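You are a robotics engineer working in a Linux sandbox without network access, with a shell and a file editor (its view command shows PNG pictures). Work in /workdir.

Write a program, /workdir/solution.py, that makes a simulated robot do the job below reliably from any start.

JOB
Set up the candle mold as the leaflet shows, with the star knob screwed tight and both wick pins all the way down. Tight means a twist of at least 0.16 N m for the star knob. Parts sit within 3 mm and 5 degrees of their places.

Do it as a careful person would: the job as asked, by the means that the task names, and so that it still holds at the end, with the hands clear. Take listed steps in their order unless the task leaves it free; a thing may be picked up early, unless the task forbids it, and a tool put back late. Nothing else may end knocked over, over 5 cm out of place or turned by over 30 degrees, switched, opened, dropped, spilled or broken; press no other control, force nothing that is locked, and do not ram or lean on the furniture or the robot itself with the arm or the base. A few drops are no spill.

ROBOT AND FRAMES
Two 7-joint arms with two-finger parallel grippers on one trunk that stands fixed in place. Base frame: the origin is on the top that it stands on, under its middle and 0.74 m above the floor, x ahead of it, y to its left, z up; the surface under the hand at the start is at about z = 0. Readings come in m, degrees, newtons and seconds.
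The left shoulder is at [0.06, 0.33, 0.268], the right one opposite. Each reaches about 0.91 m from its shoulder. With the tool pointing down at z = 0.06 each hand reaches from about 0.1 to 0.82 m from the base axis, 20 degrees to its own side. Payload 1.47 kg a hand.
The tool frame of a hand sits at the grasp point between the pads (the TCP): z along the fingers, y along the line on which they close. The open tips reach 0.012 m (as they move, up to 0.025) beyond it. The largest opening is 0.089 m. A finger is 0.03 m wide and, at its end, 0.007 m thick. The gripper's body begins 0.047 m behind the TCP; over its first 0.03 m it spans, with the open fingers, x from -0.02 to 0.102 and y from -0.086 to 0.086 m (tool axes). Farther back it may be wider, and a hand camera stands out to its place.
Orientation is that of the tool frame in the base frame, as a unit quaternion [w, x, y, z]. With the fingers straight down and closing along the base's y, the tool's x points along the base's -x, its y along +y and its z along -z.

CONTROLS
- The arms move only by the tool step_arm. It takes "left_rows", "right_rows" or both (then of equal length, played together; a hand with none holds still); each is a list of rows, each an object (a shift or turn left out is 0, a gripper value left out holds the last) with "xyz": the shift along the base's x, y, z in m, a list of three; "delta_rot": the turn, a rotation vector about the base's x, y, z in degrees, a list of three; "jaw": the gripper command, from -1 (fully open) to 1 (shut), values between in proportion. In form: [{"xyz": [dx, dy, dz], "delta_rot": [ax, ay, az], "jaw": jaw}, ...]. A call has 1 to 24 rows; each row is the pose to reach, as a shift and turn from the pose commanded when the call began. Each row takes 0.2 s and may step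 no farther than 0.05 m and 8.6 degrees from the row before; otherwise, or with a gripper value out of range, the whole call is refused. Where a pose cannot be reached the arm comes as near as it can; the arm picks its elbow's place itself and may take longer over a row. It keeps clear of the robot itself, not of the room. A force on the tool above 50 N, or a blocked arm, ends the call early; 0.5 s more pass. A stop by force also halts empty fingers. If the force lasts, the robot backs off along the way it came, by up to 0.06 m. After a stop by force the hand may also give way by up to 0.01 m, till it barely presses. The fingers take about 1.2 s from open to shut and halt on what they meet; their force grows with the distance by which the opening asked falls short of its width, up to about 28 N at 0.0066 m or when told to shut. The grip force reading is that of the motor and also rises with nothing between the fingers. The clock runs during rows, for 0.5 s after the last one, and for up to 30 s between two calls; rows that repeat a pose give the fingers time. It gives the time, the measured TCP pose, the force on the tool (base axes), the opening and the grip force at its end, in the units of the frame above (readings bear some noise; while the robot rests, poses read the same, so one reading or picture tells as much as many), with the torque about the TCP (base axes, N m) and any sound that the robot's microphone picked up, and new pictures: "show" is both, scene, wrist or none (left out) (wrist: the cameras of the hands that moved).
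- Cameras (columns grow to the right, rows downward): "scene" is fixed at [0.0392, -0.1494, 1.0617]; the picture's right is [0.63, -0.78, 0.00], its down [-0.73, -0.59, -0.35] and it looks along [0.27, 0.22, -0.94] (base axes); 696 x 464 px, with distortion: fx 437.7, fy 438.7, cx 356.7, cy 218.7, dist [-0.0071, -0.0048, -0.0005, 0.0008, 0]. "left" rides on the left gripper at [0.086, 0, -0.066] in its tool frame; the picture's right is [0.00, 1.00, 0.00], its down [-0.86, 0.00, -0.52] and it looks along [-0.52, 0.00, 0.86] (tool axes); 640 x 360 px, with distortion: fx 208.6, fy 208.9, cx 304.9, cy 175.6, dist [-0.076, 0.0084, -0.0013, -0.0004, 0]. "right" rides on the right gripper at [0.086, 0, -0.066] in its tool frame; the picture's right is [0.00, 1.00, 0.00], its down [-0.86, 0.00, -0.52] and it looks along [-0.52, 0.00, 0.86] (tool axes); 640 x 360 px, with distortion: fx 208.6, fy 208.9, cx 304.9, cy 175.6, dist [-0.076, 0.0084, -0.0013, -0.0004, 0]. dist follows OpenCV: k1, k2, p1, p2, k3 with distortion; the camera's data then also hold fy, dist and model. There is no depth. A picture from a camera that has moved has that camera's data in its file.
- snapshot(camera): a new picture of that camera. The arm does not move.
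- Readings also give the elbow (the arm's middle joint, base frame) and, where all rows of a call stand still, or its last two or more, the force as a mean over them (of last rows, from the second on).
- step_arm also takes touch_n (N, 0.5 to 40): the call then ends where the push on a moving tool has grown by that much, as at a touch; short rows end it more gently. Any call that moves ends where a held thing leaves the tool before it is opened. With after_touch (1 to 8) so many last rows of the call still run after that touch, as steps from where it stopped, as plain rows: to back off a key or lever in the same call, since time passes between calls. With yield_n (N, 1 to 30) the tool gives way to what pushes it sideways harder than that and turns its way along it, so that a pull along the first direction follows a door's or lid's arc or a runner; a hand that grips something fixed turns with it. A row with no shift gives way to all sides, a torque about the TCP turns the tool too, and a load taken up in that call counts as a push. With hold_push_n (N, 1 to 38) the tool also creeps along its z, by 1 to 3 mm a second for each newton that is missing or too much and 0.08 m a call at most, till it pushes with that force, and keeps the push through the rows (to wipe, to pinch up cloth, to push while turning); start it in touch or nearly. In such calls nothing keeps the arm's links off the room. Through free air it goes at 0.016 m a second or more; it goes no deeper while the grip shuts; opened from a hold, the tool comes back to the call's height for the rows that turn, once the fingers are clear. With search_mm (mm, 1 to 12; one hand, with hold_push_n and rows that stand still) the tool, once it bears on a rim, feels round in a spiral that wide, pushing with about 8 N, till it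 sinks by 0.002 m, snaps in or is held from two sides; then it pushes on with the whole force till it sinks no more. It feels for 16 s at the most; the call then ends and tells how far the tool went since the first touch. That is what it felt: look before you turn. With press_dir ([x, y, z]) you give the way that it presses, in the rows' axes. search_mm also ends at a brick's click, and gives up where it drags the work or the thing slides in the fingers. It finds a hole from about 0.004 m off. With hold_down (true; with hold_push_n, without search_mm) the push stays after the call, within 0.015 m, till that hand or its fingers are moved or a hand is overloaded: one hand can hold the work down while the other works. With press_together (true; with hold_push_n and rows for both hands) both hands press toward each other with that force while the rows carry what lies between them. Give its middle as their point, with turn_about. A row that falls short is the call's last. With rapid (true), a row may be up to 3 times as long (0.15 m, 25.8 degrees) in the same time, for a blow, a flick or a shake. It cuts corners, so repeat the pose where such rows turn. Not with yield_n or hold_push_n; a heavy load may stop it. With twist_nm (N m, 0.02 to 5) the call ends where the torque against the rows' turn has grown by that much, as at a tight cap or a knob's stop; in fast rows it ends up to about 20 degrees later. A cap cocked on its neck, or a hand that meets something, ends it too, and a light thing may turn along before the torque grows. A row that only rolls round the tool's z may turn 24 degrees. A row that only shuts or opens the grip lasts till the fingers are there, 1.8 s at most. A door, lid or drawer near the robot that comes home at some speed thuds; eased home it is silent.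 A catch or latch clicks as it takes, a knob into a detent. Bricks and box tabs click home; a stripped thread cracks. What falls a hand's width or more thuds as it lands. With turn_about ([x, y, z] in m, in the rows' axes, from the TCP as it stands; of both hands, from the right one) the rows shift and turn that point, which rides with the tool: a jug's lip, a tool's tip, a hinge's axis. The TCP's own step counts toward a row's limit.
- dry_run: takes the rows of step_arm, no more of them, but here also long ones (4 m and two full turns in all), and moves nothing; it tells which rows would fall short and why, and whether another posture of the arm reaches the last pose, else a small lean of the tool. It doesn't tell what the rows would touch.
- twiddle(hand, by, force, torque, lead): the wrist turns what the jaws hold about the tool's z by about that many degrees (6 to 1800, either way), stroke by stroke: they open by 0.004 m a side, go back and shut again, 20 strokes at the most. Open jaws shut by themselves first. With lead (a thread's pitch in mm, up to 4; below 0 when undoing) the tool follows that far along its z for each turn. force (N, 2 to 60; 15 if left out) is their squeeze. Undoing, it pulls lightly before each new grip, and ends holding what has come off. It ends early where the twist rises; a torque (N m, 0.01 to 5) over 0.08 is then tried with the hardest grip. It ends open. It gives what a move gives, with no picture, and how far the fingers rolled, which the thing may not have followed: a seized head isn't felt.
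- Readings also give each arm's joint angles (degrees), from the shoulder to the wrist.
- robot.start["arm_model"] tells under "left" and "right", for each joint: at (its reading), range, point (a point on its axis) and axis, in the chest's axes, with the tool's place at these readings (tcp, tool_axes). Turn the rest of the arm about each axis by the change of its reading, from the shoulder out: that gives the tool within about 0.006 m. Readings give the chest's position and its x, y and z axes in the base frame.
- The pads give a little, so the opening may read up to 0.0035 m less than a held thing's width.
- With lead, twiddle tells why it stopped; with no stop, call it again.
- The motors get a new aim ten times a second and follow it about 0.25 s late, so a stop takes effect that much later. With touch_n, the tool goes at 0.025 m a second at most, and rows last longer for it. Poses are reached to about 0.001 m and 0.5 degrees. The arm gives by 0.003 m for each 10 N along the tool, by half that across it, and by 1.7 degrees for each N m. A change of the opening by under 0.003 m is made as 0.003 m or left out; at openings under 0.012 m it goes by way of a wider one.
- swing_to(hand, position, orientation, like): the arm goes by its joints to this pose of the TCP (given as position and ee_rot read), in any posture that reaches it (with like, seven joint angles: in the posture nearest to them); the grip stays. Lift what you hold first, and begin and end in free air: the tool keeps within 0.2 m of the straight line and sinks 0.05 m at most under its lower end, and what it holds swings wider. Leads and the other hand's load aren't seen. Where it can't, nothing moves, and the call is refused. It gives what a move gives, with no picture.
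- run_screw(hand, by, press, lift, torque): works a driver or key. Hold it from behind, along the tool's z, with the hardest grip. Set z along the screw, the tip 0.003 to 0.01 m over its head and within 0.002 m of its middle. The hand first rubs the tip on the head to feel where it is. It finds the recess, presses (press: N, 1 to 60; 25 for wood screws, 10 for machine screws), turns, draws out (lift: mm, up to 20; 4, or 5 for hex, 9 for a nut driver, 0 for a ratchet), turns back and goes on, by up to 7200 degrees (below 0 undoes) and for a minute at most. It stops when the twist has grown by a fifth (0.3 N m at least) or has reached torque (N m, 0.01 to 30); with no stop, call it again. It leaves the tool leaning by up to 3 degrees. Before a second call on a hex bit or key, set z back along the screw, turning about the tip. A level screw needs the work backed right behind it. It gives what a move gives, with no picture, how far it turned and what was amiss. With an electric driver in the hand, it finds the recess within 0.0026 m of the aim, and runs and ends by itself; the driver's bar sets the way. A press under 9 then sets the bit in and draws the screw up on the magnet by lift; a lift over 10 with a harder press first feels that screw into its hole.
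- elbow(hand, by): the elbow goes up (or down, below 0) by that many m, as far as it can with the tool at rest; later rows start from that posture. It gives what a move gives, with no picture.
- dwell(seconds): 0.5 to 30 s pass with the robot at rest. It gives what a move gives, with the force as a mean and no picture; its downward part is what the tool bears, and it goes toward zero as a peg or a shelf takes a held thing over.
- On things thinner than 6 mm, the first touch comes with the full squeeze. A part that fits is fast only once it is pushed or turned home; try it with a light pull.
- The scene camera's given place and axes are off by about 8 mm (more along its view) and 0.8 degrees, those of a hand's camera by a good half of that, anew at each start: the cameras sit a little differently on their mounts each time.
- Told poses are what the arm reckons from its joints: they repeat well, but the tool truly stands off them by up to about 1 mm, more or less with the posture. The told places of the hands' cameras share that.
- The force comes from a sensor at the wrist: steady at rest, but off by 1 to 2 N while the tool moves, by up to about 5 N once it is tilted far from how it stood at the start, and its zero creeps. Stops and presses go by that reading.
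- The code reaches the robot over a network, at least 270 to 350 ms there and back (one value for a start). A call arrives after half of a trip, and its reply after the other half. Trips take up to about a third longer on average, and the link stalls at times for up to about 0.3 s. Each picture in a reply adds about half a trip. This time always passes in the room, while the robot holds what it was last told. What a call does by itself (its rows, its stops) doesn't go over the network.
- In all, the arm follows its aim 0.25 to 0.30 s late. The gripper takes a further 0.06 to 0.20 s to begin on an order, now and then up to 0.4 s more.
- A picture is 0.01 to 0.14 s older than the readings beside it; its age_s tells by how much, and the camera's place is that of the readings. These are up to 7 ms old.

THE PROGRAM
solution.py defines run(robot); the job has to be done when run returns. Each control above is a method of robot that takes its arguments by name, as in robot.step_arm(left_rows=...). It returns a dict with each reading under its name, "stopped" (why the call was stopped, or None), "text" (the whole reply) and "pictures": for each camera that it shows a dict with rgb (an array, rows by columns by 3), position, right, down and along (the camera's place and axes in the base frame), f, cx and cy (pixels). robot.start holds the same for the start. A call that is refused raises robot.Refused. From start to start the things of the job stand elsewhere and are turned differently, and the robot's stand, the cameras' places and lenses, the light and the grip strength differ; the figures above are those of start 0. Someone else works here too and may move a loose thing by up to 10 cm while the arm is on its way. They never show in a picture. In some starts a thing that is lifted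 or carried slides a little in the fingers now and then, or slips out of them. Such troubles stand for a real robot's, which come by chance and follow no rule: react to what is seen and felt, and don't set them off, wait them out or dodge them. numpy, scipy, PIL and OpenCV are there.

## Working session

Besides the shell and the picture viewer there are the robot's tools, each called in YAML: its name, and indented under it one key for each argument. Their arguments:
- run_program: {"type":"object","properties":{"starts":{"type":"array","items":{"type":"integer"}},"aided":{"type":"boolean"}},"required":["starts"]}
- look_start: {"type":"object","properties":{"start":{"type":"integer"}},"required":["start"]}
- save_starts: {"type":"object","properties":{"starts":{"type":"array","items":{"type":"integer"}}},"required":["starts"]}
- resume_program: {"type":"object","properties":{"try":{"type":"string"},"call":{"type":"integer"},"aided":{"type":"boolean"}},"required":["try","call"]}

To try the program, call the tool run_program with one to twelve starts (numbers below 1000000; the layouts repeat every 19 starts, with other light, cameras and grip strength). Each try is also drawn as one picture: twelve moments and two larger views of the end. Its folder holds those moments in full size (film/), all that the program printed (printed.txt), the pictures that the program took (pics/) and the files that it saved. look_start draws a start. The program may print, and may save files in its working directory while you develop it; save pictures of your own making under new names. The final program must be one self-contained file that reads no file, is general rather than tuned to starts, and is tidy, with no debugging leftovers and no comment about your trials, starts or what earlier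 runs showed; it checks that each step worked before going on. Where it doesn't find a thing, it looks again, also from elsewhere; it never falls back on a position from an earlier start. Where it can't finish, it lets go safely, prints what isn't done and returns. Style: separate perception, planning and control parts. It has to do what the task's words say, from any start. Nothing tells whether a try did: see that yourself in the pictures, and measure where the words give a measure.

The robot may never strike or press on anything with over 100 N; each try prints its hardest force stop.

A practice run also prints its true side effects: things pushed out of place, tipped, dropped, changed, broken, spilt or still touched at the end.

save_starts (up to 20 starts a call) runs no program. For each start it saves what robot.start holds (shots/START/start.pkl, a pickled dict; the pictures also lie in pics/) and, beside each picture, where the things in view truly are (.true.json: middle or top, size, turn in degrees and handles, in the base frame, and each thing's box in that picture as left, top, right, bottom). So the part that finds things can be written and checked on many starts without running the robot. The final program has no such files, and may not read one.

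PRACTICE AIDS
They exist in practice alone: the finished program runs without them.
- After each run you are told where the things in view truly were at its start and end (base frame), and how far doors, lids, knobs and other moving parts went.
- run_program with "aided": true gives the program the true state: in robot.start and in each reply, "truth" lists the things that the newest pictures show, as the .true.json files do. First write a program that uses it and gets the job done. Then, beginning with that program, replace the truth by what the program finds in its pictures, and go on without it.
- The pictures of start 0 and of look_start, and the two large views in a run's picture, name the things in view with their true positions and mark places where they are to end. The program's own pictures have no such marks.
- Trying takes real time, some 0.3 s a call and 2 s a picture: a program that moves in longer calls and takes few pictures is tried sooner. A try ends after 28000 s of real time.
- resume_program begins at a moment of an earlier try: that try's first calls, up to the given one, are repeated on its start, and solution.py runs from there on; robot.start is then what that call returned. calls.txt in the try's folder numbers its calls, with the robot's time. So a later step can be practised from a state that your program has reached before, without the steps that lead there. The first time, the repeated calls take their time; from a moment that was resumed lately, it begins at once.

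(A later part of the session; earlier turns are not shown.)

```bash
cd /workdir/dev; cat src/50_job.py
```

```text
# ======================================================================================================
# The job
# ======================================================================================================

STEPS = [("seal", -1), ("seal", 1), ("tube", -1), ("tube", 1), ("yoke", 0), ("knob", 0), ("pin", -1), ("pin", 1)]
TRIES_A_STEP = 30
PECKS = 0.0012 * np.array([(0, 0), (1, 0), (-1, 0), (0, 1), (0, -1), (2, 0), (-2, 0),
                           (1.2, 1.2), (-1.2, 1.2), (1.2, -1.2), (-1.2, -1.2)])
PIN_SLIDE = 0.025


@dataclass
class Hold:
    """A part in a hand: how it was taken, where it sits in the tool frame, and how often fitting it has failed."""
    side: str
    transfer: Transfer
    place: np.ndarray
    failures: int = 0


class Job:
    def __init__(self, robot):
        self.hands = Hands(robot)
        self.arms = {side: Arm(side, robot.start) for side in SIDES}
        self.scene = Scene([arm.column(0.065) for arm in self.arms.values()])
        self.planner = Planner(self.arms, self.scene, self.hands.joints)
        self.mounts = {side: Mount(carry(invert(self.hands.pose(side)), robot.start["pictures"][side]["position"]))
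                       for side in SIDES}
        self.side = SIDES[0]
        self.hold = None
        self.way_back = []
        self.trying = None
        self.knob_tight = False

    # ---- Getting about and looking

    @property
    def mold(self):
        if not self.scene.of_kind("base"):
            raise Moved("the base is not where it was")
        return self.scene.of_kind("base")[0]

    def swing_to(self, side, goal):
        hands, barred = self.hands, []
        load = Thing(self.scene.held.kind, self.hold.place) if self.hold and self.hold.side == side else None
        while np.abs(hands.joints(side) - goal).max() > 2:
            space = self.planner.space(side, other_joints=hands.joints(OTHER[side]))
            path = len(barred) < 8 and Route(space, hands.joints(side), goal, hands.opening(side), load, barred).find()
            if not path:
                raise Barred(f"no free way was found for the {side} arm")
            try:
                for joints in path:
                    hands.swing(self.arms[side], joints)
                return
            except Barred:
                barred.append((hands.joints(side), joints))

    def park(self, side):
        if not self.hands.is_at(side, self.arms[side].tool(self.planner.rest[side]), 0.02, 20):
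            self.swing_to(side, self.planner.rest[side])

    def travel(self, side, joints):
        self.park(OTHER[side])
        self.side = side
        self.swing_to(side, joints)

    def view(self, side):
        if self.hold:
            self.scene.held.pose = self.hands.pose(self.hold.side) @ self.hold.place
        return View(self.hands.picture(side), self.mounts[side], self.hands.pose(side), self.hands.opening(side))

    def views_from(self, side, postures):
        """Takes a picture from each posture that the arm can get to."""
        for joints in postures:
            if joints is not None:
                try:
                    self.travel(side, joints)
                except Trouble as trouble:
                    print(f"A view is left out: {trouble}.")
                else:
                    yield self.view(side)

    def look_over_table(self):
        """Finds the table, the leaflet, the base and some marks roughly, from high up; returns the views."""
        scene, views = self.scene, []
        self.planner.unseen = [box(0.8, 1.4, 0, 0.28, x=0.65)]
        for side in SIDES:
            self.hands.lift(side, max(LOOKOUT_HEIGHT - self.hands.height(side), 0))
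        for lookouts in (LOOKOUTS, MORE_LOOKOUTS):
            scene.things = []
            for side in SIDES[::-1]:
                views += self.views_from(side, self.planner.high_views(side, lookouts))
            scene.map_table(views)
            scene.discover(views, views, ("leaflet", "base", "board", "seal", "yoke"))
            if not scene.missing("leaflet") and not scene.missing("base"):
                return views
        raise Stuck("the leaflet or the base was not found")

    def survey(self):
        """Learns how each camera sits by looking at the base from three sides, and then finds all things."""
        scene, planner = self.scene, self.planner
        overviews = self.look_over_table()
        planner.unseen = [box(0.9, 1.4, 0, 0.135, x=0.6)]
        views = list(overviews)
        for side in SIDES:
            close = list(self.views_from(side, planner.round_views(side, self.mold.middle)))
            mount = self.mounts[side]
            mount.pose, mount.doubt = frame(), MOUNT_DOUBT
            far = [view for view in overviews if view.mount is mount]
            if len(close) < 2 or not scene.calibrate(mount, far + close):
                raise Moved("the views of the base do not agree")
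            views += close
        scene.start_anew(overviews, views)
        planner.unseen = []

    def search(self, step):
        """Looks for what is missing, from where the hand is, round the mold and from high up, till the step can go on.

        The fewer the views, the more clearly a thing has to show in them.
        """
        scene, near, high = self.scene, [self.view(self.side)], []
        if step[0] in CAUGHT and scene.missing(step[0]) and not scene.missing("base") and not self.hold:
            scene.update(near, self.mold.middle)
            close = list(self.views_from(self.side, self.planner.round_views(self.side, self.mold.middle)))
            scene.look_on_mold(*step, close or near)
            near += close
        for lookouts, least in (((), CLEAR_SCORE), (LOOKOUTS, FAIR_SCORE), (MORE_LOOKOUTS, -np.inf)):
            for side in (self.side, OTHER[self.side]):
                high += self.views_from(side, self.planner.high_views(side, lookouts))
            scene.discover(high or near, near + high, [kind for kind in KIT if scene.missing(kind)], least)
            if not scene.missing("base") and not scene.missing(step[0]):
                return

    def look_at(self, target, earlier=()):
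        """Measures the target, its neighbours and what the hand holds; ends the try if any has moved."""
        view = self.view(self.side)
        if self.hold:
            self.check_hold(view)
        if self.scene.update([*earlier, view], target.middle, target) > 0.007:
            raise Moved(f"things at the {target.kind} are not as they were")
        return view

    # ---- Taking and letting go

    def slipped(self):
        return self.hold is not None and not self.hands.holds(self.hold.side, self.hold.transfer.grasp.width)

    def check_hold(self, view):
        if self.slipped():
            raise Moved(f"the {self.scene.held.kind} slipped out")
        tool = self.hands.pose(self.hold.side)
        if not self.scene.measure_held(view, tool, self.hands.opening(self.hold.side)):
            print(f"The {self.scene.held.kind} does not show well in the hand.")
        self.hold.place = invert(tool) @ self.scene.held.pose

    def take(self, transfer):
        part, grasp, visit = transfer.part, transfer.grasp, transfer.take
        side, (above, near, at) = visit.side, visit.way_in
        planned = at @ invert(grasp.pose)
        self.hands.grip(side, grasp.wide)
        self.travel(side, visit.joints)
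        first = self.look_at(part)
        self.way_back = [above]
        self.hands.go(side, [near])
        self.look_at(part, [first])
        change = nearest_twin(part.kind, part.pose, planned) @ invert(planned)
        self.way_back = [change @ near, above]
        self.hands.go(side, [change @ near, change @ at], step=0.008, touch_n=5)
        tool = self.hands.pose(side)
        self.hands.grip(side, 0)
        if not self.hands.holds(side, grasp.width):
            self.hands.grip(side, grasp.wide)
            raise Trouble(f"the fingers did not close on the {part.kind} as planned")
        self.hold, self.scene.held = Hold(side, transfer, invert(tool) @ change @ planned), part
        self.way_back = [moved(corner, (change @ at - at)[:3, 3]) for corner in visit.way_out]
        self.back_away()
        self.check_hold(self.view(side))

    def back_away(self):
        """Draws the hand back into free air, also after a part has slipped out on that way."""
        corners, self.way_back = self.way_back, []
        if corners and self.hands.move(self.side, corners) and self.slipped():
            self.hands.move(self.side, corners[-1:])

    def let_go(self, visit):
        """Opens the fingers and draws them back; returns the part."""
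        side, part = self.side, self.scene.held
        part.pose = self.hands.pose(side) @ self.hold.place
        self.hands.grip(side, self.hold.transfer.grasp.wide)
        self.hold = self.scene.held = None
        tool = self.hands.aim(side)
        self.way_back = [frame(tool[:3, :3], visit.way_out[-1][:3, 3])]
        self.hands.move(side, [tool @ shift(z=-BACK_OFF)], step=0.02)
        return part

    def plan_put(self, goal):
        hold = self.hold
        grasp = replace(hold.transfer.grasp, pose=invert(hold.place))
        return self.planner.put(hold.side, self.scene.held, grasp, goal, self.hands.joints(hold.side))

    def set_down(self):
        """Puts the held part on bare mat: where that was planned, or else nearby, as near to upright as it can."""
        side, part, planned = self.hold.side, self.scene.held, self.hold.transfer.goal
        nearby = [itertools.islice(self.planner.stopovers(part, part.middle, attitude), 10)
                  for attitude in (frame(), *resting_attitudes(part))]
        goals = itertools.chain([] if planned.on_mold else [planned], *nearby)
        visit = next(filter(None, map(self.plan_put, goals)), None)
        if visit is None:
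            raise Trouble(f"no place was found to set the {part.kind} down")
        pose = visit.way_in[-1] @ self.hold.place
        self.travel(side, visit.joints)
        view = self.view(side)
        self.check_hold(view)
        if self.scene.update([view], pose[:3, 3]) > 0.007:
            raise Moved("things near the bare mat are not as they were")
        self.way_back = [visit.way_in[0]]
        self.hands.go(side, [moved(pose, 0.005 * UP) @ invert(self.hold.place)])
        self.hands.sink(side, 0.006 if visit.gap else 0.012, 0.001)
        self.let_go(visit)
        part.pose = nearest_twin(part.kind, moved(part.pose, -part.points()[:, 2].min() * UP), frame())
        if part.tilt < 5 or part.kind == "yoke":
            self.scene.update([self.view(side)], part.middle, part)
        else:  # It comes to rest in its own way, and is looked for afresh.
            self.scene.lose(part)
        self.back_away()

    # ---- Fitting

    def sight(self, step, like):
        """Measures the seat and the held part; returns the tool pose, turned like another, that seats the part."""
        (kind, end), view = step, self.look_at(self.mold)
        seat, tool = self.mold.pose @ seat_of(kind, end), self.hands.pose(self.side)
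        if kind == "pin":
            seat = self.scene.pin_seat(self.mold, end, view)
            self.hold.place = invert(tool) @ swivel_to_tip(view, self.scene.held.pose, tool[:3, 1])
        return nearest_twin(kind, seat, like, any_turn=kind == "knob") @ invert(self.hold.place)

    def insert(self, step, visit):
        """Lowers the held part into its seat; where it lands on a rim, it tries again a little to the side.

        A pin that binds on the last stretch is left to slide the rest of the way.
        """
        side, kind, hands = self.side, step[0], self.hands
        entry, like = ENTRY_DEPTH[kind], visit.way_in[-1] @ self.hold.place
        hover, play = (entry + 0.025, PIN_SLIDE - visit.gap) if kind == "pin" else (entry + 0.01, 0.003)
        tool = self.sight(step, like)
        for peck in PECKS:
            self.way_back = [moved(tool, hover * UP), visit.way_in[0]]
            hands.go(side, self.way_back[:1], step=0.015)
            tool = self.sight(step, like)
            ahead = unit(tool[:3, 0] * (1, 1, 0))
            tool = moved(tool, peck[0] * ahead + peck[1] * np.cross(UP, ahead))
            hands.go(side, [moved(tool, (entry + 0.003) * UP)], step=0.008)
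            if kind == "knob":
                hands.lower(side, tool[2, 3] + entry)
                if hands.start_thread(self.arms[side]):
                    self.knob_tight = hands.screw_down(self.arms[side])
                    return
            elif hands.lower(side, tool[2, 3] + visit.gap) < play:
                return
        raise Trouble(f"the {kind} does not go in")

    def deliver(self, step):
        """Puts the held part into its seat and checks that it sits there; sets it down if it is held unsuitably."""
        kind, end = step
        suits = self.scene.held.kind == kind and self.hold.failures < (3 if kind == "pin" else 1)
        visit = suits and self.plan_put(Goal(self.mold.pose @ seat_of(kind, end), True))
        if not visit:
            self.set_down()
            return
        self.travel(self.hold.side, visit.joints)
        self.insert(step, visit)
        part = self.let_go(visit)
        if not self.scene.seat(part, end, self.view(self.side)):
            self.knob_tight &= kind != "knob"
            raise Trouble(f"the {kind} does not sit in its place")
        self.back_away()

    # ---- The order of things

    def steps_left(self):
        fitted = [part for mold in self.scene.of_kind("base") for part in mold.fitted] or self.scene.last_fitted
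        done = {(part.kind, round(part.pose[0, 3] / CAVITY_X)) for part in fitted}
        return [step for step in STEPS if step not in done]

    def work_on(self, step):
        if not self.scene.calibrated:
            self.survey()
        if any(self.scene.missing(kind) for kind in KIT):
            self.search(step)
        if step not in self.steps_left():
            return
        if not self.hold:
            parts = self.scene.of_kind(step[0])
            if not parts:
                raise Stuck(f"no {step[0]} was found")
            transfer = self.planner.fetch(parts, Goal(self.mold.pose @ seat_of(*step), True))
            self.trying = (step[0], transfer.take.side, transfer.grasp.pitch)
            self.take(transfer)
        self.deliver(step)

    def recover(self, trouble, kind):
        """Backs away, and makes sure that the next try rests on a new look or takes another way."""
        self.back_away()
        if self.slipped():
            self.hands.grip(self.hold.side, self.hold.transfer.grasp.wide)
            self.scene.lose(self.scene.held)
            self.hold = self.scene.held = None
        elif isinstance(trouble, Stuck):
            for part in self.scene.of_kind(kind):
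                self.scene.give_up(part)
        elif not isinstance(trouble, Moved):
            self.planner.setbacks[self.trying] = 2 * self.planner.setbacks[self.trying] + 3
            if self.hold:
                self.hold.failures += 1

    def assemble(self):
        tries = Counter()
        while self.steps_left() and tries[self.steps_left()[0]] < TRIES_A_STEP:
            step, self.trying = self.steps_left()[0], None
            tries[step] += 1
            try:
                self.work_on(step)
            except Trouble as trouble:
                print(f"At the {step[0]}: {trouble}.")
                tries[step] += 4 * isinstance(trouble, Stuck)
                self.recover(trouble, step[0])

    def finish(self):
        """Sets down what is still held, takes the hands away and tells how the job stands."""
        for _ in range(3):
            try:
                if self.hold:
                    self.set_down()
                self.park(self.side)
                break
            except Trouble as trouble:
                print(f"While clearing away: {trouble}.")
                self.recover(trouble, None)
        left = [f"a {kind} is not fitted" for kind, _ in self.steps_left()]
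        left += ["the knob is not tight"] * (not self.knob_tight)
        print("Not done: " + ", ".join(left) + "." if left else "The mold is set up.")


def run(robot):
    job = Job(robot)
    job.assemble()
    job.finish()
```

```bash
cd /workdir/dev; cat src/38_planner.py src/40_control.py
```

```text
THREAD_START = 150.0
STOPOVER_COST, HIGHEST_COST = 1.5, 40
OPEN_PLACE = np.array([0.45, -0.2, 0.0])

# An overturned part is let go in one of these attitudes: (least tilt that counts as overturned, attitudes).
RIGHTING = {"seal": (100, list(spin("y", (55, 62, 66, 70)))), "yoke": (60, [spin("y", 90)]),
            "knob": (100, [spin("y", 88) @ spin("z", 30)])}
FREE_TURN = {"seal": 180, "tube": 45, "yoke": 90, "knob": 45, "pin": 45}

# Places from which the left hand looks over the table, and the right one mirrored: (x, y, yaw, pitch).
LOOKOUTS = ((0.32, 0.2, 0, 15), (0.5, 0.0, -90, 15))
MORE_LOOKOUTS = ((0.4, 0.3, 90, 15), (0.55, 0.1, 0, 15), (0.4, 0.1, 160, 10))
LOOKOUT_HEIGHT = 0.38


def downward(x, y, z, yaw, pitch=0.0):
    return shift(x, y, z) @ spin("z", yaw) @ spin("x", 180) @ spin("y", pitch)


def resting_attitudes(part):
    """Attitudes to let a part go in: turned a good way back if it is overturned, or else as it is."""
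    overturned, turned = RIGHTING.get(part.kind, (180, []))
    return turned * (part.tilt > overturned) + [part.pose]


@dataclass
class Goal:
    """Where a part is to be put: into its seat, or down on the mat, turned by up to some angle, to be taken anew."""
    pose: np.ndarray
    on_mold: bool
    free_turn: float = 180.0


@dataclass
class Transfer:
    cost: float
    part: Thing
    grasp: Grasp
    take: Visit
    goal: Goal


class Planner:
    """Chooses arms, grasps and ways for the scene as it is known."""

    def __init__(self, arms, scene, joints_of):
        self.arms, self.scene, self.joints_of = arms, scene, joints_of
        self.unseen = []
        self.setbacks = Counter()
        self.rest = {}
        for side, arm in arms.items():
            postures = arm.postures(downward(0.2, 0.6 * OUTWARD[side], 0.40, 60 * OUTWARD[side]))
            self.rest[side] = postures[arm.strain(postures).argmin()]

    def space(self, side, without=None, other_joints=None):
        """What an arm has to avoid, with the other arm at rest unless its joints are given."""
        solids = [solid for thing in self.scene.things if thing not in (without, self.scene.held)
                  for solid in thing.solids()]
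        return Space(self.arms[side], solids + self.unseen, self.arms[OTHER[side]],
                     self.rest[OTHER[side]] if other_joints is None else other_joints)

    def posture(self, side, pose):
        """The easiest free posture for a tool pose, or None."""
        postures = self.arms[side].postures(pose)
        if len(postures):
            postures = postures[self.space(side).path_gaps(postures, FULL_OPENING) > 0.005]
        return postures[self.arms[side].strain(postures).argmin()] if len(postures) else None

    def high_views(self, side, lookouts):
        for x, y, yaw, pitch in lookouts:
            yield self.posture(side, downward(x, y * OUTWARD[side], LOOKOUT_HEIGHT, yaw * OUTWARD[side], pitch))

    def round_views(self, side, middle):
        """Postures that look at a point on the table from three sides; from over it or, failing that, beside it."""
        shoulder = self.arms[side].shoulder
        inward = unit(((shoulder + TABLE_MIDDLE) / 2 - middle)[:2])
        for turn in bearing(middle - shoulder) + np.array([-100, 0, 100]):
            postures = (self.posture(side, downward(*middle[:2] + aside * inward, z, turn) @ shift(-0.03))
                        for aside in (0.0, 0.04, 0.08, 0.12) for z in (0.2, 0.27))
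            yield from itertools.islice((joints for joints in postures if joints is not None), 1)

    def put(self, side, part, grasp, goal, joints):
        """The visit that puts a held part at its goal, or None.

        The knob has to sit in line with the wrist. If the fingers are in the way, a part may be let go
        a little over the mat, and a pin a little over its seat.
        """
        screwing = goal.on_mold and part.kind == "knob"
        if screwing and not grasp.in_line:
            return None
        if goal.on_mold:
            poses = goal.pose @ twins_of(part.kind, any_turn=screwing)
        else:
            twins, middle = goal.pose @ twins_of(part.kind, 2), Thing(part.kind, goal.pose).middle
            tools = twins @ grasp.pose
            poses = (shift(*middle) @ spin("z", np.arange(-goal.free_turn, goal.free_turn, 15))
                     @ moved(twins[np.argmin(np.abs(tools[:, 2, 1]) + tools[:, 2, 2])], -middle))
        space, gaps = self.space(side, part), [0.0]
        if part.kind == "pin" or not goal.on_mold:
            gaps += [0.008, 0.016] + [0.03, 0.045] * (part.kind == "seal")
        for gap in gaps:
            lift = 0.01 + (ENTRY_DEPTH[part.kind] - gap) * goal.on_mold
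            visit = best_visit(space, part.kind, shift(z=0.003 + gap) @ poses, grasp, joints, False, lift,
                               THREAD_START * screwing)
            if visit:
                return replace(visit, cost=visit.cost + 200 * gap, gap=gap)
        return None

    def takes(self, part, stands_for=None, fineness=1):
        """The ways of taking a part: (least cost, part, grasp, a function that plans the visit)."""
        lift = ENTRY_DEPTH[part.kind] + 0.01 if self.scene.at_mold(part) else 0.05 if part.kind == "pin" else 0.02
        poses = part.pose @ twins_of(part.kind, 12 / fineness)
        grasps = [*usual_grasps(part.kind), *other_grasps(part.kind, 15 // fineness)]
        return [(grasp.cost + self.setbacks[part.kind, side, grasp.pitch], stands_for or part, grasp,
                 cache(partial(best_visit, space, part.kind, poses, grasp, self.joints_of(side), True, lift)))
                for side in SIDES for space in [self.space(side, stands_for or part)] for grasp in grasps]

    def transfer(self, takes, goal, limit):
        """The cheapest of the takes, if there is one under the limit, after which the part can be put at the goal."""
        best = None
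        for cost, part, grasp, plan in sorted(takes, key=lambda take: take[0]):
            if cost + 1.5 > limit:
                break
            take = not (goal.on_mold and part.kind == "knob" and not grasp.in_line) and plan()
            put = take and cost + take.cost + 0.5 < limit and self.put(take.side, part, grasp, goal, take.joints)
            if put and cost + take.cost + put.cost < limit:
                best = Transfer(cost + take.cost + put.cost, part, grasp, take, goal)
                limit = best.cost
        return best

    def stopovers(self, part, near, attitude=np.eye(4)):
        """Goals on bare mat, apart from everything and from each other, nearest to a point first.

        A part that is not upright there has its top toward the robot, give or take its free turn.
        """
        spots, lying = self.scene.bare_spots, Thing(part.kind, frame(attitude[:3, :3]))
        foot = np.r_[lying.middle[:2], lying.points()[:, 2].min()]
        for solid in self.scene.solids(part):
            spots = spots[solid.distance(spots + 0.005 * UP) > 0.05 + part.size / 2]
        while len(spots):
            spot = spots[np.linalg.norm(spots - near, axis=1).argmin()]
            spots = spots[np.linalg.norm(spots - spot, axis=1) > 0.07]
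            pose = shift(*spot) @ spin("z", bearing(-spot) - bearing(attitude[:3, 2])) @ moved(lying.pose, -foot)
            yield Goal(pose, False, 180 if lying.tilt < 5 else FREE_TURN[part.kind])

    def by_stopover(self, part, takes, seat, limit):
        """The cheapest transfer that stands the part where it is easily fitted from; its cost includes that."""
        best = None
        for near in ((part.middle + seat.pose[:3, 3]) / 2, OPEN_PLACE):
            for stop in itertools.islice(self.stopovers(part, near), 4):
                second = self.transfer(self.takes(Thing(part.kind, stop.pose), part), seat, min(limit - 3, 7))
                first = second and self.transfer(takes, stop, limit - second.cost - STOPOVER_COST)
                if first:
                    best = replace(first, cost=first.cost + second.cost + STOPOVER_COST)
                    limit = best.cost - 1
        return best

    def to_open_place(self, part, takes):
        """A transfer that turns an overturned part a good way back, or else just brings it to an open place.

        The knob is laid on its side and the yoke stood on its end. A seal is leant on its edge and tips upright.
        """
        for attitude in resting_attitudes(part):
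            stops = (stop for stop in self.stopovers(part, OPEN_PLACE, attitude)
                     if np.linalg.norm(stop.pose[:2, 3] - part.pose[:2, 3]) > 0.06)
            for stop in itertools.islice(stops, 5):
                if transfer := self.transfer(takes, stop, HIGHEST_COST):
                    return transfer
        return None

    def fetch(self, parts, seat):
        """A transfer of one of the parts into the seat, or to a place from which that is easier.

        A part that has fallen onto the mold comes first.
        """
        parts = [part for part in parts if self.scene.floor_under(part.middle[None])[0] > BOARD[2]] or parts
        for fineness in (1, 3):
            takes = {part: self.takes(part, fineness=fineness) for part in parts}
            best = self.transfer(sum(takes.values(), []), seat, HIGHEST_COST)
            for part in parts:
                if part.kind != "pin" and (best is None or best.cost > 8):
                    best = self.by_stopover(part, takes[part], seat, best.cost if best else HIGHEST_COST) or best
            for part in parts:
                best = best or self.to_open_place(part, takes[part])
            if best:
                return best
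        raise Stuck(f"no way was found to take the {parts[0].kind}")


# ======================================================================================================
# Control
# ======================================================================================================

SHORT_SWING = 20.0


def jaw_for(opening):
    return float(np.clip(1 - 2 * opening / FULL_OPENING, -1, 1))


class Hands:
    """Moves the arms and keeps their newest readings."""

    def __init__(self, robot):
        self.robot = robot
        self.state = robot.start
        self.aims = {}

    def ask(self, control, **arguments):
        try:
            return getattr(self.robot, control)(**arguments)
        except self.robot.Refused as refusal:
            raise Barred(f"{control} was refused: {refusal}") from None

    def act(self, control, **arguments):
        """Calls a control that moves; returns why it was stopped, or None."""
        self.state, self.aims = self.ask(control, **arguments), {}
        return self.state["stopped"]

    def picture(self, side):
        return self.ask("snapshot", camera=side)["pictures"][side]

    def pose(self, side):
        w, x, y, z = self.state[side + "_ee_rot"]
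        return frame(Rotation.from_quat([x, y, z, w]).as_matrix(), self.state[side + "_position"])

    def is_at(self, side, pose, distance, angle):
        way, turn = difference(self.pose(side), pose)
        return np.linalg.norm(way) < distance and np.linalg.norm(turn) < angle

    def aim(self, side):
        """The pose from which rows count: the one last commanded or, where that is not known, the measured one."""
        known = side in self.aims and self.is_at(side, self.aims[side], 0.002, 1.5)
        return self.aims[side] if known else self.pose(side)

    def joints(self, side):
        return np.array(self.state[side + "_joint angles"], float)

    def opening(self, side):
        return self.state[side + "_opening"]

    def holds(self, side, width):
        """Whether the shut fingers have something of about this width between them."""
        return 0.75 * width < self.opening(side) < width + 0.005

    def height(self, side):
        return self.state[side + "_position"][2]

    def load(self, side):
        """The force that pulls the hand down."""
        return -self.state[side + "_contact_force"][2]

    def twist(self, side):
        """The torque with which the hand turns something about the fingers' line, clockwise as it sees it."""
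        return -np.dot(self.state[side + "_ft_torque"], self.pose(side)[:3, 2])

    def swing(self, arm, joints):
        """Swings to a posture; where the robot finds no way that far, it is given the way in halves."""
        start, pose = self.joints(arm.side), arm.tool(joints)
        x, y, z, w = Rotation.from_matrix(pose[:3, :3]).as_quat().tolist()
        try:
            stopped = self.act("swing_to", hand=arm.side, position=pose[:3, 3].tolist(), orientation=[w, x, y, z],
                               like=joints.tolist())
        except Barred:
            if np.abs(joints - start).max() < SHORT_SWING:
                raise
            self.swing(arm, (start + joints) / 2)
            return self.swing(arm, joints)
        if stopped:
            raise Trouble(f"the {arm.side} arm was stopped on its way: {stopped}")
        self.aims[arm.side] = pose

    def play(self, side, poses, **options):
        """Plays one row for each pose; returns why it was stopped, or None."""
        start = self.aim(side)
        rows = [{"xyz": way.tolist(), "delta_rot": turn.tolist()}
                for way, turn in (difference(start, pose) for pose in poses)]
        stopped = self.act("step_arm", **{side + "_rows": rows}, **options)
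        if not stopped and "hold_push_n" not in options:
            self.aims[side] = poses[-1]
        return stopped

    def move(self, side, corners, step=0.04, **options):
        """Goes along straight lines through the corners."""
        corners = [self.aim(side)] + corners
        for stretch in range(13):
            poses = [pose for a, b in zip(corners, corners[1:])
                     for pose in between(a, b, min(step * 1.3 ** stretch, 0.048), 8.0)]
            if len(poses) <= 24:
                break
        return self.play(side, poses, **options)

    def go(self, side, corners, **options):
        """The same through free air, where any stop or shortfall is trouble."""
        stopped = self.move(side, corners, **options)
        if stopped or not self.is_at(side, corners[-1], 0.006, 4):
            raise Trouble(f"the {side} hand did not arrive: {stopped or 'it fell short'}")

    def lift(self, side, by, **options):
        return self.move(side, [moved(self.aim(side), by * UP)], **options)

    def sink(self, side, depth, pace):
        """Goes straight down, at this pace (m a row), till the hand touches something."""
        return self.lift(side, -depth, step=pace, touch_n=3)

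    def press(self, side, newtons):
        self.play(side, [self.aim(side)] * 3, hold_push_n=newtons, press_dir=[0, 0, -1])

    def roll(self, side, degrees, pace, **options):
        """Turns the hand about its fingers' line, clockwise as the hand sees it."""
        turns = np.linspace(0, degrees, int(np.ceil(abs(degrees) / pace)) + 1)[1:]
        rows = [{"delta_rot": (turn * self.pose(side)[:3, 2]).tolist()} for turn in turns]
        return self.act("step_arm", **{side + "_rows": rows}, **options)

    def grip(self, side, opening):
        """Drives the fingers to an opening; returns the one that they reach."""
        if abs(self.opening(side) - opening) > 0.003:
            aims = self.aims
            self.act("step_arm", **{side + "_rows": [{"jaw": jaw_for(opening)}]})
            self.aims = aims
        return self.opening(side)

    def lower(self, side, height):
        """Feels its way down toward a height of the hand; returns by how much it stays above that."""
        for _ in range(4):
            start = self.height(side)
            long_way = [(start - 0.008, 0.001), (height + 0.008, 0.004)] if start - height > 0.03 else []
            for goal, pace in long_way + [(height - 0.002, 0.001)]:
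                if self.height(side) > goal and self.sink(side, self.height(side) - goal, pace):
                    break
            touch = self.height(side)
            self.press(side, 5)
            if self.height(side) - height < 0.002 or touch - self.height(side) < 0.001:
                break
        return self.height(side) - height

    def start_thread(self, arm):
        """Turns the held knob onto the post under a light push; returns whether it then stands a light pull."""
        side = arm.side
        turn = min(float(arm.room_to_roll(self.joints(side))), 200.0)
        self.roll(side, turn, 12, hold_push_n=4, twist_nm=SNUG_TWIST)
        height = self.height(side)
        for _ in range(8):
            self.lift(side, 0.0008)
            if self.load(side) > 2.0:
                return True
            if self.height(side) > height + 0.002:
                break
        self.lift(side, 0.005)
        self.roll(side, -turn, 20)
        return False

    def tighten(self, arm):
        """Grips the knob and turns it in small steps, under a push that keeps the base from turning along.

        The torque scatters while the fingers hold the knob, so it is read at rest. Returns whether two of the
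        last three readings show the full twist.
        """
        side = arm.side
        if arm.room_to_roll(self.joints(side)) < 50:
            self.roll(side, -60, 20)
        zero, twists, tight = self.twist(side), [], False
        if abs(self.grip(side, 0) - STAR_FLATS) < 0.006:
            self.press(side, 13)
            while not tight and len(twists) < 20 and not self.roll(side, 2.5, 1.25):
                twists.append(self.twist(side) - zero)
                tight = sum(twist > TIGHT_TWIST for twist in twists[-3:]) >= 2
            self.press(side, 1)
        return tight

    def screw_down(self, arm):
        """Runs the knob down its thread till it is snug and then tightens it; returns whether it is tight."""
        for _ in range(8):
            snug = self.act("twiddle", hand=arm.side, by=1800, lead=THREAD_PITCH_MM, torque=SNUG_TWIST)
            if snug and self.tighten(arm):
                return True
        return False
```

```bash
cd /workdir/dev; cat src/00_head.py src/15_hand.py; cat z33.py; cat z23.py
```

```text
"""Sets up the two-cavity candle mold: seals, tubes, yoke, star knob, wick pins.

The file has five parts: geometry and the parts' shapes, perception, planning, control, and the job.
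Poses are 4 x 4 matrices in the base frame; lengths are in m and angles in degrees.
"""
import heapq
import itertools
from collections import Counter
from dataclasses import dataclass, field, replace
from functools import cache, partial

import cv2
import numpy as np
from scipy.linalg import block_diag
from scipy.ndimage import median_filter, minimum_filter
from scipy.spatial.distance import cdist
from scipy.spatial.transform import Rotation

SIDES = ("left", "right")
OTHER = {"left": "right", "right": "left"}
OUTWARD = {"left": 1, "right": -1}
UP = np.array([0.0, 0.0, 1.0])


class Trouble(Exception):
    """A step did not work as planned; the job looks again and tries anew."""


class Barred(Trouble):
    """The arm has no way to a posture, or the robot refused it."""


class Stuck(Trouble):
    """No plan was found for the scene as it is known."""


class Moved(Trouble):
    """A thing is not where the plan had it."""


# ======================================================================================================
# Geometry
# ======================================================================================================

def frame(rotation=None, origin=(0.0, 0.0, 0.0)):
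    pose = np.eye(4)
    if rotation is not None:
        pose[:3, :3] = rotation
    pose[:3, 3] = origin
    return pose


def shift(x=0.0, y=0.0, z=0.0):
    return frame(None, (x, y, z))


def spin(axis, degrees):
    """Turn about axis "x", "y" or "z"; an array of angles gives an array of poses."""
    angle = np.radians(np.asarray(degrees, float))
    i, j = {"x": (1, 2), "y": (2, 0), "z": (0, 1)}[axis]
    pose = np.zeros(angle.shape + (4, 4)) + np.eye(4)
    pose[..., i, i] = pose[..., j, j] = np.cos(angle)
    pose[..., j, i] = np.sin(angle)
    pose[..., i, j] = -pose[..., j, i]
    return pose


def invert(pose):
    return frame(pose[:3, :3].T, -pose[:3, :3].T @ pose[:3, 3])


def carry(pose, points):
    """Points given in a frame (or in each of many frames), in that frame's parent."""
    return np.asarray(points) @ np.swapaxes(pose[..., :3, :3], -1, -2) + (
        pose[:3, 3] if pose.ndim == 2 else pose[..., None, :3, 3])


def unit(vectors):
    return vectors / (np.linalg.norm(vectors, axis=-1, keepdims=True) + 1e-12)


def moved(pose, by):
    return frame(pose[:3, :3], pose[:3, 3] + by)


def nudged(pose, by, pivot):
    """The pose shifted by by[:3] and turned about the pivot by the rotation vector by[3:] (radians)."""
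    return frame(Rotation.from_rotvec(by[3:]).as_matrix(), pivot + by[:3]) @ moved(pose, -pivot)


def difference(start, end):
    """The shift and the rotation vector, both in the parent's axes, that lead from start to end."""
    turn = Rotation.from_matrix(end[:3, :3] @ start[:3, :3].T).as_rotvec(degrees=True)
    return end[:3, 3] - start[:3, 3], turn


def between(start, end, step, turn_step):
    """Poses on the straight way from start to end, without start."""
    way, turn = difference(start, end)
    count = int(np.ceil(max(np.linalg.norm(way) / step, np.linalg.norm(turn) / turn_step, 1e-6)))
    return [frame(Rotation.from_rotvec(turn * t, degrees=True).as_matrix() @ start[:3, :3], start[:3, 3] + way * t)
            for t in np.arange(1, count + 1) / count]


def angle_between(a, b):
    return float(np.degrees(np.arctan2(np.linalg.norm(np.cross(a, b)), np.dot(a, b))))


def bearing(vector):
    return float(np.degrees(np.arctan2(vector[1], vector[0])))


def heading(pose):
    return bearing(pose[:3, 0])


def ramp(values, low, high):
    return np.clip((values - low) / (high - low), 0, 1)


def ring(radius, count, z=0.0):
    angle = np.arange(count) * 2 * np.pi / count
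    return np.stack([radius * np.cos(angle), radius * np.sin(angle), np.full(count, z)], 1)


def lattice(xs, ys, zs):
    return np.array(list(itertools.product(xs, ys, zs)), float)


@dataclass
class Solid:
    """A box, or a drum about its own z, for collision checks."""
    pose: np.ndarray
    half: np.ndarray
    round: bool = False

    def at(self, pose):
        return Solid(pose @ self.pose, self.half, self.round)

    def distance(self, points):
        local = (points - self.pose[:3, 3]) @ self.pose[:3, :3]
        if self.round:
            out = np.stack([np.hypot(local[..., 0], local[..., 1]), np.abs(local[..., 2])], -1) - self.half[1:]
        else:
            out = np.abs(local) - self.half
        return np.linalg.norm(np.maximum(out, 0), axis=-1) + np.minimum(out.max(-1), 0)

    def blocks(self, eye, points):
        """Which points are hidden from the eye by this solid."""
        start = self.pose[:3, :3].T @ (eye - self.pose[:3, 3])[:, None]
        ray = self.pose[:3, :3].T @ (points - eye).T + 1e-12
        through, half = -start / ray, np.abs(self.half[:, None] / ray)
        enter, leave = (through - half).max(0), (through + half).min(0)
        if self.round:
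            square = ray[0] ** 2 + ray[1] ** 2
            through = -(start[0] * ray[0] + start[1] * ray[1]) / square
            half = np.sqrt(np.maximum(through ** 2 - (start[0] ** 2 + start[1] ** 2 - self.half[0] ** 2) / square, 0))
            enter, leave = np.maximum(enter, through - half), np.minimum(leave, through + half)
        return np.maximum(enter, 0) < np.minimum(leave, 1 - 0.001 / np.linalg.norm(ray, axis=0))

    def surface(self):
        """Points spread over the solid's outline."""
        xs, ys, zs = (np.linspace(-h, h, int(2 * h / 0.015) + 2) for h in self.half)
        local = np.vstack([ring(self.half[0], 8, z) for z in zs]) if self.round else lattice(xs, ys, zs)
        return carry(self.pose, local)


def box(length, width, bottom, top, x=0.0, y=0.0):
    return Solid(shift(x, y, (bottom + top) / 2), np.array([length, width, top - bottom]) / 2)


def drum(radius, bottom, top):
    return Solid(shift(z=(bottom + top) / 2), np.array([radius, radius, (top - bottom) / 2]), True)


FULL_OPENING = 0.0889
MAST = [drum(0.055, 0, 0.09), box(0.19, 0.06, 0, 0.125, x=-0.03),
        drum(0.04, 0, 0.95).at(shift(0.016, 0, 0) @ spin("y", -13.7))]


def tip_reach(opening):
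    """How far the fingertips stand beyond the TCP."""
    return float(np.sqrt(0.055 ** 2 - (opening / 2 - 0.009) ** 2) - 0.030)


def hand_solids(opening):
    """The parts of a hand that stand in its camera's view, in the tool frame."""
    pad, tip = opening / 2, tip_reach(opening)
    fingers = [box(0.032, width, tip - back, tip - front, y=side * (pad + width / 2)) for side in (-1, 1)
               for width, front, back in ((0.008, -0.001, 0.02), (0.015, 0.008, 0.05), (0.04, 0.03, 0.1))]
    return fingers + [box(0.054, 0.12, -0.12, -0.044)]
from z31 import *
for a in sys.argv[1:]:
    st,r,ang=a.split(':'); r,ang=float(r),np.radians(float(ang)); o=setup(int(st),r*np.cos(ang),r*np.sin(ang))
    if not o: print('==',a,'no room'); continue
    m=o[0]; t0=time.time(); print('==',a,m.base.middle.round(3),flush=True); J=S.Job(m); plans=[]
    take=J.take
    def logged(t): plans.append(f'{t.part.kind[:2]}:{t.take.side[0]}{t.grasp.pitch}({t.cost:.0f})'+'*'*(not t.goal.on_mold)); take(t)
    J.take=logged; J.assemble(); J.finish()
    print('  ',' '.join(plans),'|',' '.join(m.log),f'| seated {len(m.seated)} sim {m.t:.0f} pics {m.pics} cpu {time.time()-t0:.0f}',flush=True)
from kn import *
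import time
from collections import Counter
def planner(run,sc,n):
    start=pickle.load(open('/workdir/shots/%d/start.pkl'%(int(run.split('start')[1])%19),'rb'))
    arms={h:S.Arm(h,start) for h in S.SIDES}; st=pickle.load(open(f'/workdir/runs/{run}/view{n:03d}.pkl','rb'))['state']
    return S.Planner(arms,sc,lambda h:np.array(st[h+'_joint angles']))
if __name__=='__main__':
    run='044_start218'
    sc,w,M=known(run,60); W=[view_of(pickle.load(open(f'/workdir/runs/{run}/view{m:03d}.pkl','rb')),M) for m in (56,57,58,59)]
    sc.discover(W,W,['knob']); k=sc.of_kind('knob')[0]; L=sc.of_kind('leaflet')[0]
    T=S.invert(L.pose)@k.pose; print(k.middle,k.tilt,'in leaflet',S.carry(S.invert(L.pose),k.middle),T[:3,2],'depth',min(s.distance(k.points()).min() for s in L.solids()))
    P=planner(run,sc,60); space=P.space('right',k); names=['table','other']+[t.kind+str(i) for t in sc.things if t is not k for i,s in enumerate(t.solids())]+['mast']*3+['col','col']
    res=[]
    for g in [*S.usual_grasps('knob'),*S.other_grasps('knob',5)]:
        poses=k.pose@S.twins_of('knob')@g.pose; poses=poses[poses[:,2,2]<-0.3]
        if len(poses):
            G=np.minimum(space.hand_gaps(poses,g.wide),space.hand_gaps(poses,g.width))
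            for p,r in zip(poses,G): res.append((r.min(),names[r.argmin()],g.width,g.pitch,p[:3,2].round(2),p[:3,0].round(2),np.sort(r)[:3].round(4)))
    for r in sorted(res,key=lambda r:-r[0])[:12]: print(r)
    im=[draw(w,[k],zoom=6,box=(k.middle,35,30)) for w in W[:3]]; tile(im,3,'/tmp/b.png')
    t=time.time()
    T=P.fetch([k],S.Goal(sc.of_kind('base')[0].pose@S.seat_of('knob',0),True)); print(T.take.side,T.grasp.width,T.grasp.pitch,T.cost,T.goal.on_mold,T.goal.pose.round(2),time.time()-t)
```

```bash
cd /workdir/runs; for r in 049_start238 049_start242 049_start227; do echo == $r; cat $r/printed.txt | head -20; ls $r | head -20 | tr '\n' ' '; echo; done; head -c 1500 049_start227/log.txt; cat ../dev/kn.py ../dev/dbg.py
```

```text
== 049_start238
base carried by [-100.0, 0.0, 0.0]
At the tube: the right hand did not arrive: it fell short.
The tube does not show well in the hand.
The mold is set up.
se:l30 se:r-30 tu:r-10 tu:l-10 tu:l-60 yo:l0 kn:r0 pi:l0 pi:r0 cpu 131
calls.txt film film.png log.txt pics printed.txt solution.py view001.pkl view002.pkl view003.pkl view004.pkl view005.pkl view006.pkl view007.pkl view008.pkl view009.pkl view010.pkl view011.pkl view012.pkl view013.pkl 
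== 049_start242
base carried by [-100.0, 0.0, 0.0]
At the tube: things at the base are not as they were.
At the tube: the right hand did not arrive: it fell short.
The tube does not show well in the hand.
At the tube: things near the bare mat are not as they were.
The tube does not show well in the hand.
The mold is set up.
se:l0 se:l40 tu:r10 tu:r60 tu:r-20 tu:l-10 yo:l0 kn:l0 pi:r0 pi:l-10 cpu 219
calls.txt film film.png log.txt pics printed.txt solution.py view001.pkl view002.pkl view003.pkl view004.pkl view005.pkl view006.pkl view007.pkl view008.pkl view009.pkl view010.pkl view011.pkl view012.pkl view013.pkl 
== 049_start227
base carried by [-94.0, -34.0, 0.0]
At the tube: the right hand did not arrive: it fell short.
The tube does not show well in the hand.
At the tube: the left arm was stopped on its way: stopped (left hand): the held thing left the tool; the commanded pose is now the measured one.
The mold is set up.
se:l-20 se:l40 tu:r10 tu:l0 tu:l0 tu:l-60 yo:r0 kn:l0* kn:r60* kn:l0 pi:l0 pi:r0 cpu 193
calls.txt film film.png log.txt pics printed.txt solution.py view001.pkl view002.pkl view003.pkl view004.pkl view005.pkl view006.pkl view007.pkl view008.pkl view009.pkl view010.pkl view011.pkl view012.pkl view013.pkl 
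>> survey 
   c1 t1 step_ l 2x xyz=[0.0, 0.0, 49.5]  -> [350.2, 175.0, 380.3] F[0.1, -0.2, -0.2] Tz-0.01 op88.8/0 
   c2 t2 step_ r 2x xyz=[0.0, 0.0, 53.0]  -> [382.6, -82.6, 380.0] F[0.0, -0.1, 0.1] Tz0.0 op88.8/0 
   c3 t6 swing l   -> [199.5, 600.0, 399.4] F[0.1, -0.2, 0.0] Tz0.0 op88.8/0 
   c4 t10 swing r   -> [319.5, -200.0, 379.8] F[0.5, 0.2, -0.3] Tz-0.01 op88.8/0 
   c5 view1
   c6 t14 swing r   -> [500.1, 0.8, 379.9] F[0.0, 0.8, 0.3] Tz0.01 op88.8/0 
   c7 view2
   c8 t16 swing r   -> [465.7, -263.7, 425.9] F[0.4, -0.3, -0.4] Tz0.0 op88.8/0 
   c9 t19 swing r   -> [201.2, -599.5, 400.5] F[-0.1, 0.1, 0.1] Tz0.0 op88.8/0 
   c10 t21 swing l   -> [319.2, 199.6, 379.5] F[0.4, 0.2, -0.3] Tz-0.01 op88.8/0 
   c11 view3
   c12 t25 swing l   -> [500.0, -0.4, 379.8] F[0.4, -0.5, -0.1] Tz-0.02 op88.8/0 
   c13 view4
   c14 t34 swing l   -> [278.5, 146.4, 199.7] F[0.0, -0.2, 0.2] Tz0.0 op88.8/0 
   c15 view5
   c16 t38 swing l   -> [232.8, 150.8, 200.4] F[0.1, -0.1, 0.2] Tz-0.01 op88.8/0 
   c17 view6
   c18 t42 swing l   -> [235.5, 104.7, 200.1] F[0.2, -0.1, 0.2] Tz0.0 op88.8/0 
   c19 view7
   c20 t46 swing l   -> [199.5, 600.3, 399.8] F[0.1, -0.3, 0.2] Tz-0.01 op88.8/0 
   c21 t49 swing r   -> [468.4, -285.0, 425.3] F[-0.2, 0.6, 0.4] Tz0.0 op88.8/0 
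   c22 t52 swing r   -> [231.0, 145.0, 199.7] F[0.4, 0.3, 0.2] Tz0.0 op88.8/0 
   c23 view8
   c24 t56 swing r   -> [244.1, 101.3, 200.0] F[-0.1, 0.3, 0.4] Tz0.0 op88.8/0 
   c25 view9
   c26 t59 swing r   -> [285.6, 122.3, 199.from data import *
def known(run,n):
    v=pickle.load(open(f'/workdir/runs/{run}/view{n:03d}.pkl','rb')); K=v['known']
    sc=S.Scene([S.drum(0.065,0,0.33).at(S.shift(*c[:2])) for c in K['cols']]); sc.outline,sc.bare_spots,sc.calibrated=K['outline'],K['bare'],True
    for k,p,d,f,held in K['things']:
        sc.things.append(S.Thing(k,p,d,[S.Thing(*x) for x in f]))
        if held: sc.held=sc.things[-1]
    sc.last_fitted=[S.Thing(*x) for x in K['last']]
    M={h:S.Mount(*m) for h,m in K['mounts'].items()}
    return sc,view_of(v,M),M


# ---- development only: logging
import pickle, time, traceback
LOG = open('log.txt', 'w')
def say(*a): print(*a, file=LOG, flush=True)
def r1(v, k=1000, n=1): return np.round(np.array(v, float) * k, n).tolist()
class Spy:
    def __init__(s, robot):
        s.r = robot; s.start = robot.start; s.Refused = robot.Refused; s.state = robot.start; s.n = 0; s.calls = 0; s.truth = []
    def __getattr__(s, name):
        def call(**k):
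            try: o = getattr(s.r, name)(**k)
            except s.r.Refused as e: say('   REFUSED', name, e); raise
            s.calls += 1
            if 'left_position' in o: s.state = o
            if name == 'snapshot':
                s.n += 1; s.truth = o.get('truth', [])
                pickle.dump(dict(tag='', known=s.known(), side=k['camera'], pic=o['pictures'][k['camera']], truth=s.truth, state={a: b for a, b in s.state.items() if a not in ('pictures', 'text', 'truth', 'arm_model')}), open('view%03d.pkl' % s.n, 'wb'))
                say(f'   c{s.calls} view{s.n}')
            else:
                h = k.get('hand') or ('left' if 'left_rows' in k else 'right'); rows = k.get(h + '_rows'); d = ''
                if rows: d = f"{len(rows)}x " + ' '.join(f"{a}={r1(b) if a == 'xyz' else r1(b, 1, 2)}" for a, b in rows[-1].items() if a != 'delta_rot' or np.abs(b).max() > 0.05)
                opts = {a: b for a, b in k.items() if a not in ('hand', 'position', 'orientation', 'like', 'press_dir') and not a.endswith('_rows')}
                say(f"   c{s.calls} t{o['time_s']:.0f} {name[:5]} {h[0]} {d} {opts or ''} -> {r1(o[h + '_position'])} F{o[h + '_contact_force']} Tz{o[h + '_ft_torque'][2]} op{o[h + '_opening'] * 1000:.1f}/{o[h + '_grasp_force']:.0f} {(o['stopped'] or '')[:110]}" + (' SOUND ' + str(o.get('heard')) if o.get('heard') else ''))
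            return o
        return call
def err_of(spy, thing):
    out = []
    for t in things_from_truth(spy.truth):
        if t.kind == thing.kind:
            c = carry(thing.pose, [0, 0, t.height / 2]); out.append((np.linalg.norm(c - t.centre), r1(c - t.centre), round(thing.tilt, 1), t.raw['tilt'], round((heading(thing.pose) - t.raw['yaw'] + 30) % 60 - 30, 1)))
    return min(out)[1:] if out else None
def run(robot):
    if not robot.start.get('pictures'): robot.start['pictures'] = {h: robot.snapshot(camera=h)['pictures'][h] for h in SIDES}
    spy = Spy(robot); job = Job(spy); spy.known = lambda: dict(things=[(t.kind, t.pose, t.doubt, [(f.kind, f.pose) for f in t.fitted], t is job.scene.held) for t in job.scene.things], mounts={h: (m.place, m.pose) for h, m in job.mounts.items()}, outline=job.scene.outline, bare=job.scene.bare_spots, cols=[a.shoulder for a in job.arms.values()], last=[(f.kind, f.pose) for f in job.scene.last_fitted]); plans = []; t0 = time.process_time()
    def wrap(name, before=None, after=None):
        obj = job if hasattr(job, name) else job.hands if hasattr(job.hands, name) else job.planner
        f = getattr(obj, name)
        def g(*a):
            say('>>', name, before(*a) if before else '')
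            try: o = f(*a)
            except Trouble as e: say('!!', name, type(e).__name__, e); raise
            if after: say('<<', name, after(o, *a))
            return o
        setattr(obj, name, g)
    def taking(t):
        plans.append(f'{t.part.kind[:2]}:{t.take.side[0]}{t.grasp.pitch}' + '*' * (not t.goal.on_mold)); return plans[-1], round(float(t.cost), 1)
    wrap('take', taking); wrap('deliver'); wrap('set_down'); wrap('search', None, lambda o, need: [(t.kind, r1(t.middle, n=0), round(t.tilt)) for t in job.scene.things if t.kind in ('base', need[0])] + [job.steps_left()[:1]]); wrap('insert'); wrap('screw_down', None, lambda o, *a: o); wrap('fetch', None, lambda o, *a: round(time.process_time() - t0))
    wrap('lower', None, lambda o, *a: round(o * 1000, 1)); wrap('start_thread', None, lambda o, a: o); wrap('sight', None, lambda o, *a: (r1(o[:3, 3]), r1(job.hold.place[:3, 3])))
    wrap('survey', None, lambda o: [(t.kind, r1(t.pose[:3, 3], n=0), round(t.tilt)) for t in job.scene.things])
    shares, fits, scene = {}, [], job.scene
    follow, measure_on, best_guess, plain_fit = scene.follow, scene.measure_on, scene.best_guess, fit
    def spy_follow(thing, view, old):
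        o = follow(thing, view, old); shares[old] = o[0]; return o
    def spy_on(mold, part, *a):
        share, pose = measure_on(mold, part, *a); T = invert(mold.pose @ part.pose) @ pose
        say('report', part.kind, round(share, 2), r1(T[:3, 3]), round(angle_between(T[:3, 2], UP), 1)); return share, pose
    def spy_fit(things, *a):
        o = plain_fit(things, *a)
        if len(things) == 1 and scene.held and things[0].kind == scene.held.kind: fits.append(round(float(o[0][0]), 2))
        return o
    scene.follow, scene.measure_on, globals()['fit'] = spy_follow, spy_on, spy_fit
    wrap('look_at', None, lambda o, t, *a: (t.kind, err_of(spy, t), round(float(shares.get(t, -1)), 2)))
    wrap('check_hold', None, lambda o, v: (err_of(spy, job.scene.held), fits[-4:]))
    if 'prepare' in globals(): prepare(job, spy)
    try:
        job.assemble(); job.finish()
    except Exception:
        traceback.print_exc(file=LOG); LOG.flush(); raise
    print(' '.join(plans), 'cpu', round(time.process_time() - t0))
```

```bash
cd /workdir/runs; for r in 049_start238 049_start242 049_start227; do echo == $r; grep -n -B12 -A8 "did not arrive" $r/log.txt | head -26 | cut -c1-220; done
```

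```text
== 049_start238
191-   c124 t303 swing r   -> [198.7, 138.1, 461.7] F[0.2, 0.1, -0.8] Tz0.01 op49.2/27 
192-   c125 t305 swing r   -> [198.7, 138.4, 282.5] F[0.4, 0.0, -0.3] Tz0.02 op49.2/28 
193-   c126 t307 swing r   -> [161.9, 129.2, 223.3] F[0.6, 0.1, -0.7] Tz0.02 op49.2/28 
194->> insert 
195->> sight 
196->> look_at 
197-   c127 view36
198->> check_hold 
199-<< check_hold (None, [0.47, 0.52, 0.52, 0.56])
200-<< look_at ('base', None, 0.84)
201-<< sight ([171.8, 168.4, 98.5], [14.2, -0.1, 77.1])
202-   c128 t310 step_ r 8x xyz=[10.2, 39.0, -106.7] delta_rot=[0.17, -0.09, -0.13]  -> [168.1, 170.2, 125.5] F[-8.0, -5.9, 15.5] Tz-0.38 op48.0/25 
203:!! insert Trouble the right hand did not arrive: it fell short
204:!! deliver Trouble the right hand did not arrive: it fell short
205-   c129 t311 step_ r 4x xyz=[-6.5, -40.8, 97.6] delta_rot=[-0.56, -0.47, 0.38]  -> [166.2, 127.0, 213.5] F[0.2, 0.4, -0.6] Tz0.01 op47.6/24 
206->> deliver 
207->> set_down 
208-   c130 t313 swing r   -> [199.3, 125.5, 276.7] F[0.1, 0.5, -0.4] Tz-0.01 op47.6/23 
209-   c131 t316 swing r   -> [300.0, 120.4, 224.1] F[-0.1, 0.2, -0.5] Tz0.0 op47.6/24 
210-   c132 view37
211->> check_hold 
212-<< check_hold (None, [0.01, 0.01, 0.01, 0.07])
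== 049_start242
305->> deliver 
306-   c181 t439 swing r   -> [232.6, -308.8, 283.1] F[-0.6, -0.5, -0.5] Tz-0.02 op49.2/27 
307-   c182 t442 swing r   -> [154.6, 140.0, 223.7] F[0.0, -0.1, 0.1] Tz0.01 op49.2/27 
308->> insert 
309->> sight 
310->> look_at 
311-   c183 view54
312->> check_hold 
313-<< check_hold (None, [0.38, 0.39, 0.29, 0.31])
314-<< look_at ('base', None, 0.75)
315-<< sight ([163.3, 180.9, 98.7], [27.1, 0.6, 74.2])
316-   c184 t445 step_ r 8x xyz=[7.8, 40.7, -107.3] delta_rot=[0.07, 0.05, -0.06]  -> [158.5, 181.9, 124.8] F[-8.7, -6.4, 16.2] Tz-0.39 op48.0/25 
317:!! insert Trouble the right hand did not arrive: it fell short
318:!! deliver Trouble the right hand did not arrive: it fell short
319-   c185 t447 step_ r 4x xyz=[-3.0, -41.7, 99.2] delta_rot=[-0.62, -0.2, 0.2]  -> [159.7, 138.7, 215.1] F[0.1, 0.1, -0.4] Tz0.01 op47.6/24 
320->> deliver 
321->> set_down 
322-   c186 t449 swing r   -> [190.6, 124.3, 242.7] F[-0.1, 0.0, -0.3] Tz-0.02 op47.6/24 
323-   c187 t451 swing r   -> [280.6, 80.3, 224.0] F[-0.9, -0.9, -0.6] Tz-0.02 op47.6/23 
324-   c188 view55
325->> check_hold 
326-<< check_hold (None, [0.01, 0.02, 0.06, 0.16])
== 049_start227
191->> deliver 
192-   c125 t315 swing r   -> [392.7, 92.2, 414.7] F[0.3, 0.6, -0.9] Tz0.02 op48.9/25 
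193-   c126 t317 swing r   -> [164.8, 102.9, 224.9] F[-0.2, 0.4, -0.6] Tz-0.01 op48.9/25 
194->> insert 
195->> sight 
196->> look_at 
197-   c127 view36
198->> check_hold 
199-<< check_hold (None, [0.71, 0.71, 0.71, 0.71])
200-<< look_at ('base', None, 0.92)
201-<< sight ([173.3, 141.6, 99.0], [-15.2, -0.2, 77.5])
202-   c128 t320 step_ r 8x xyz=[9.5, 39.4, -107.2] delta_rot=[-0.18, -0.2, -0.14]  -> [177.8, 141.4, 124.4] F[4.1, -9.9, 12.8] Tz0.41 op48.9/23 
203:!! insert Trouble the right hand did not arrive: it fell short
204:!! deliver Trouble the right hand did not arrive: it fell short
205-   c129 t323 step_ r 4x xyz=[-14.1, -39.2, 99.8] delta_rot=[0.14, 0.5, -0.19]  -> [159.7, 102.1, 216.4] F[0.0, 0.3, -0.6] Tz0.0 op48.0/22 
206->> deliver 
207->> set_down 
208-   c130 t325 swing r   -> [230.0, 101.6, 245.0] F[0.0, 0.6, -1.4] Tz0.0 op48.0/22 
209-   c131 t326 swing r   -> [300.4, 100.7, 223.7] F[-0.1, 0.5, -1.0] Tz0.0 op48.0/23 
210-   c132 view37
211->> check_hold 
212-<< check_hold (None, [0.05, 0.07, 0.08, 0.14])
```

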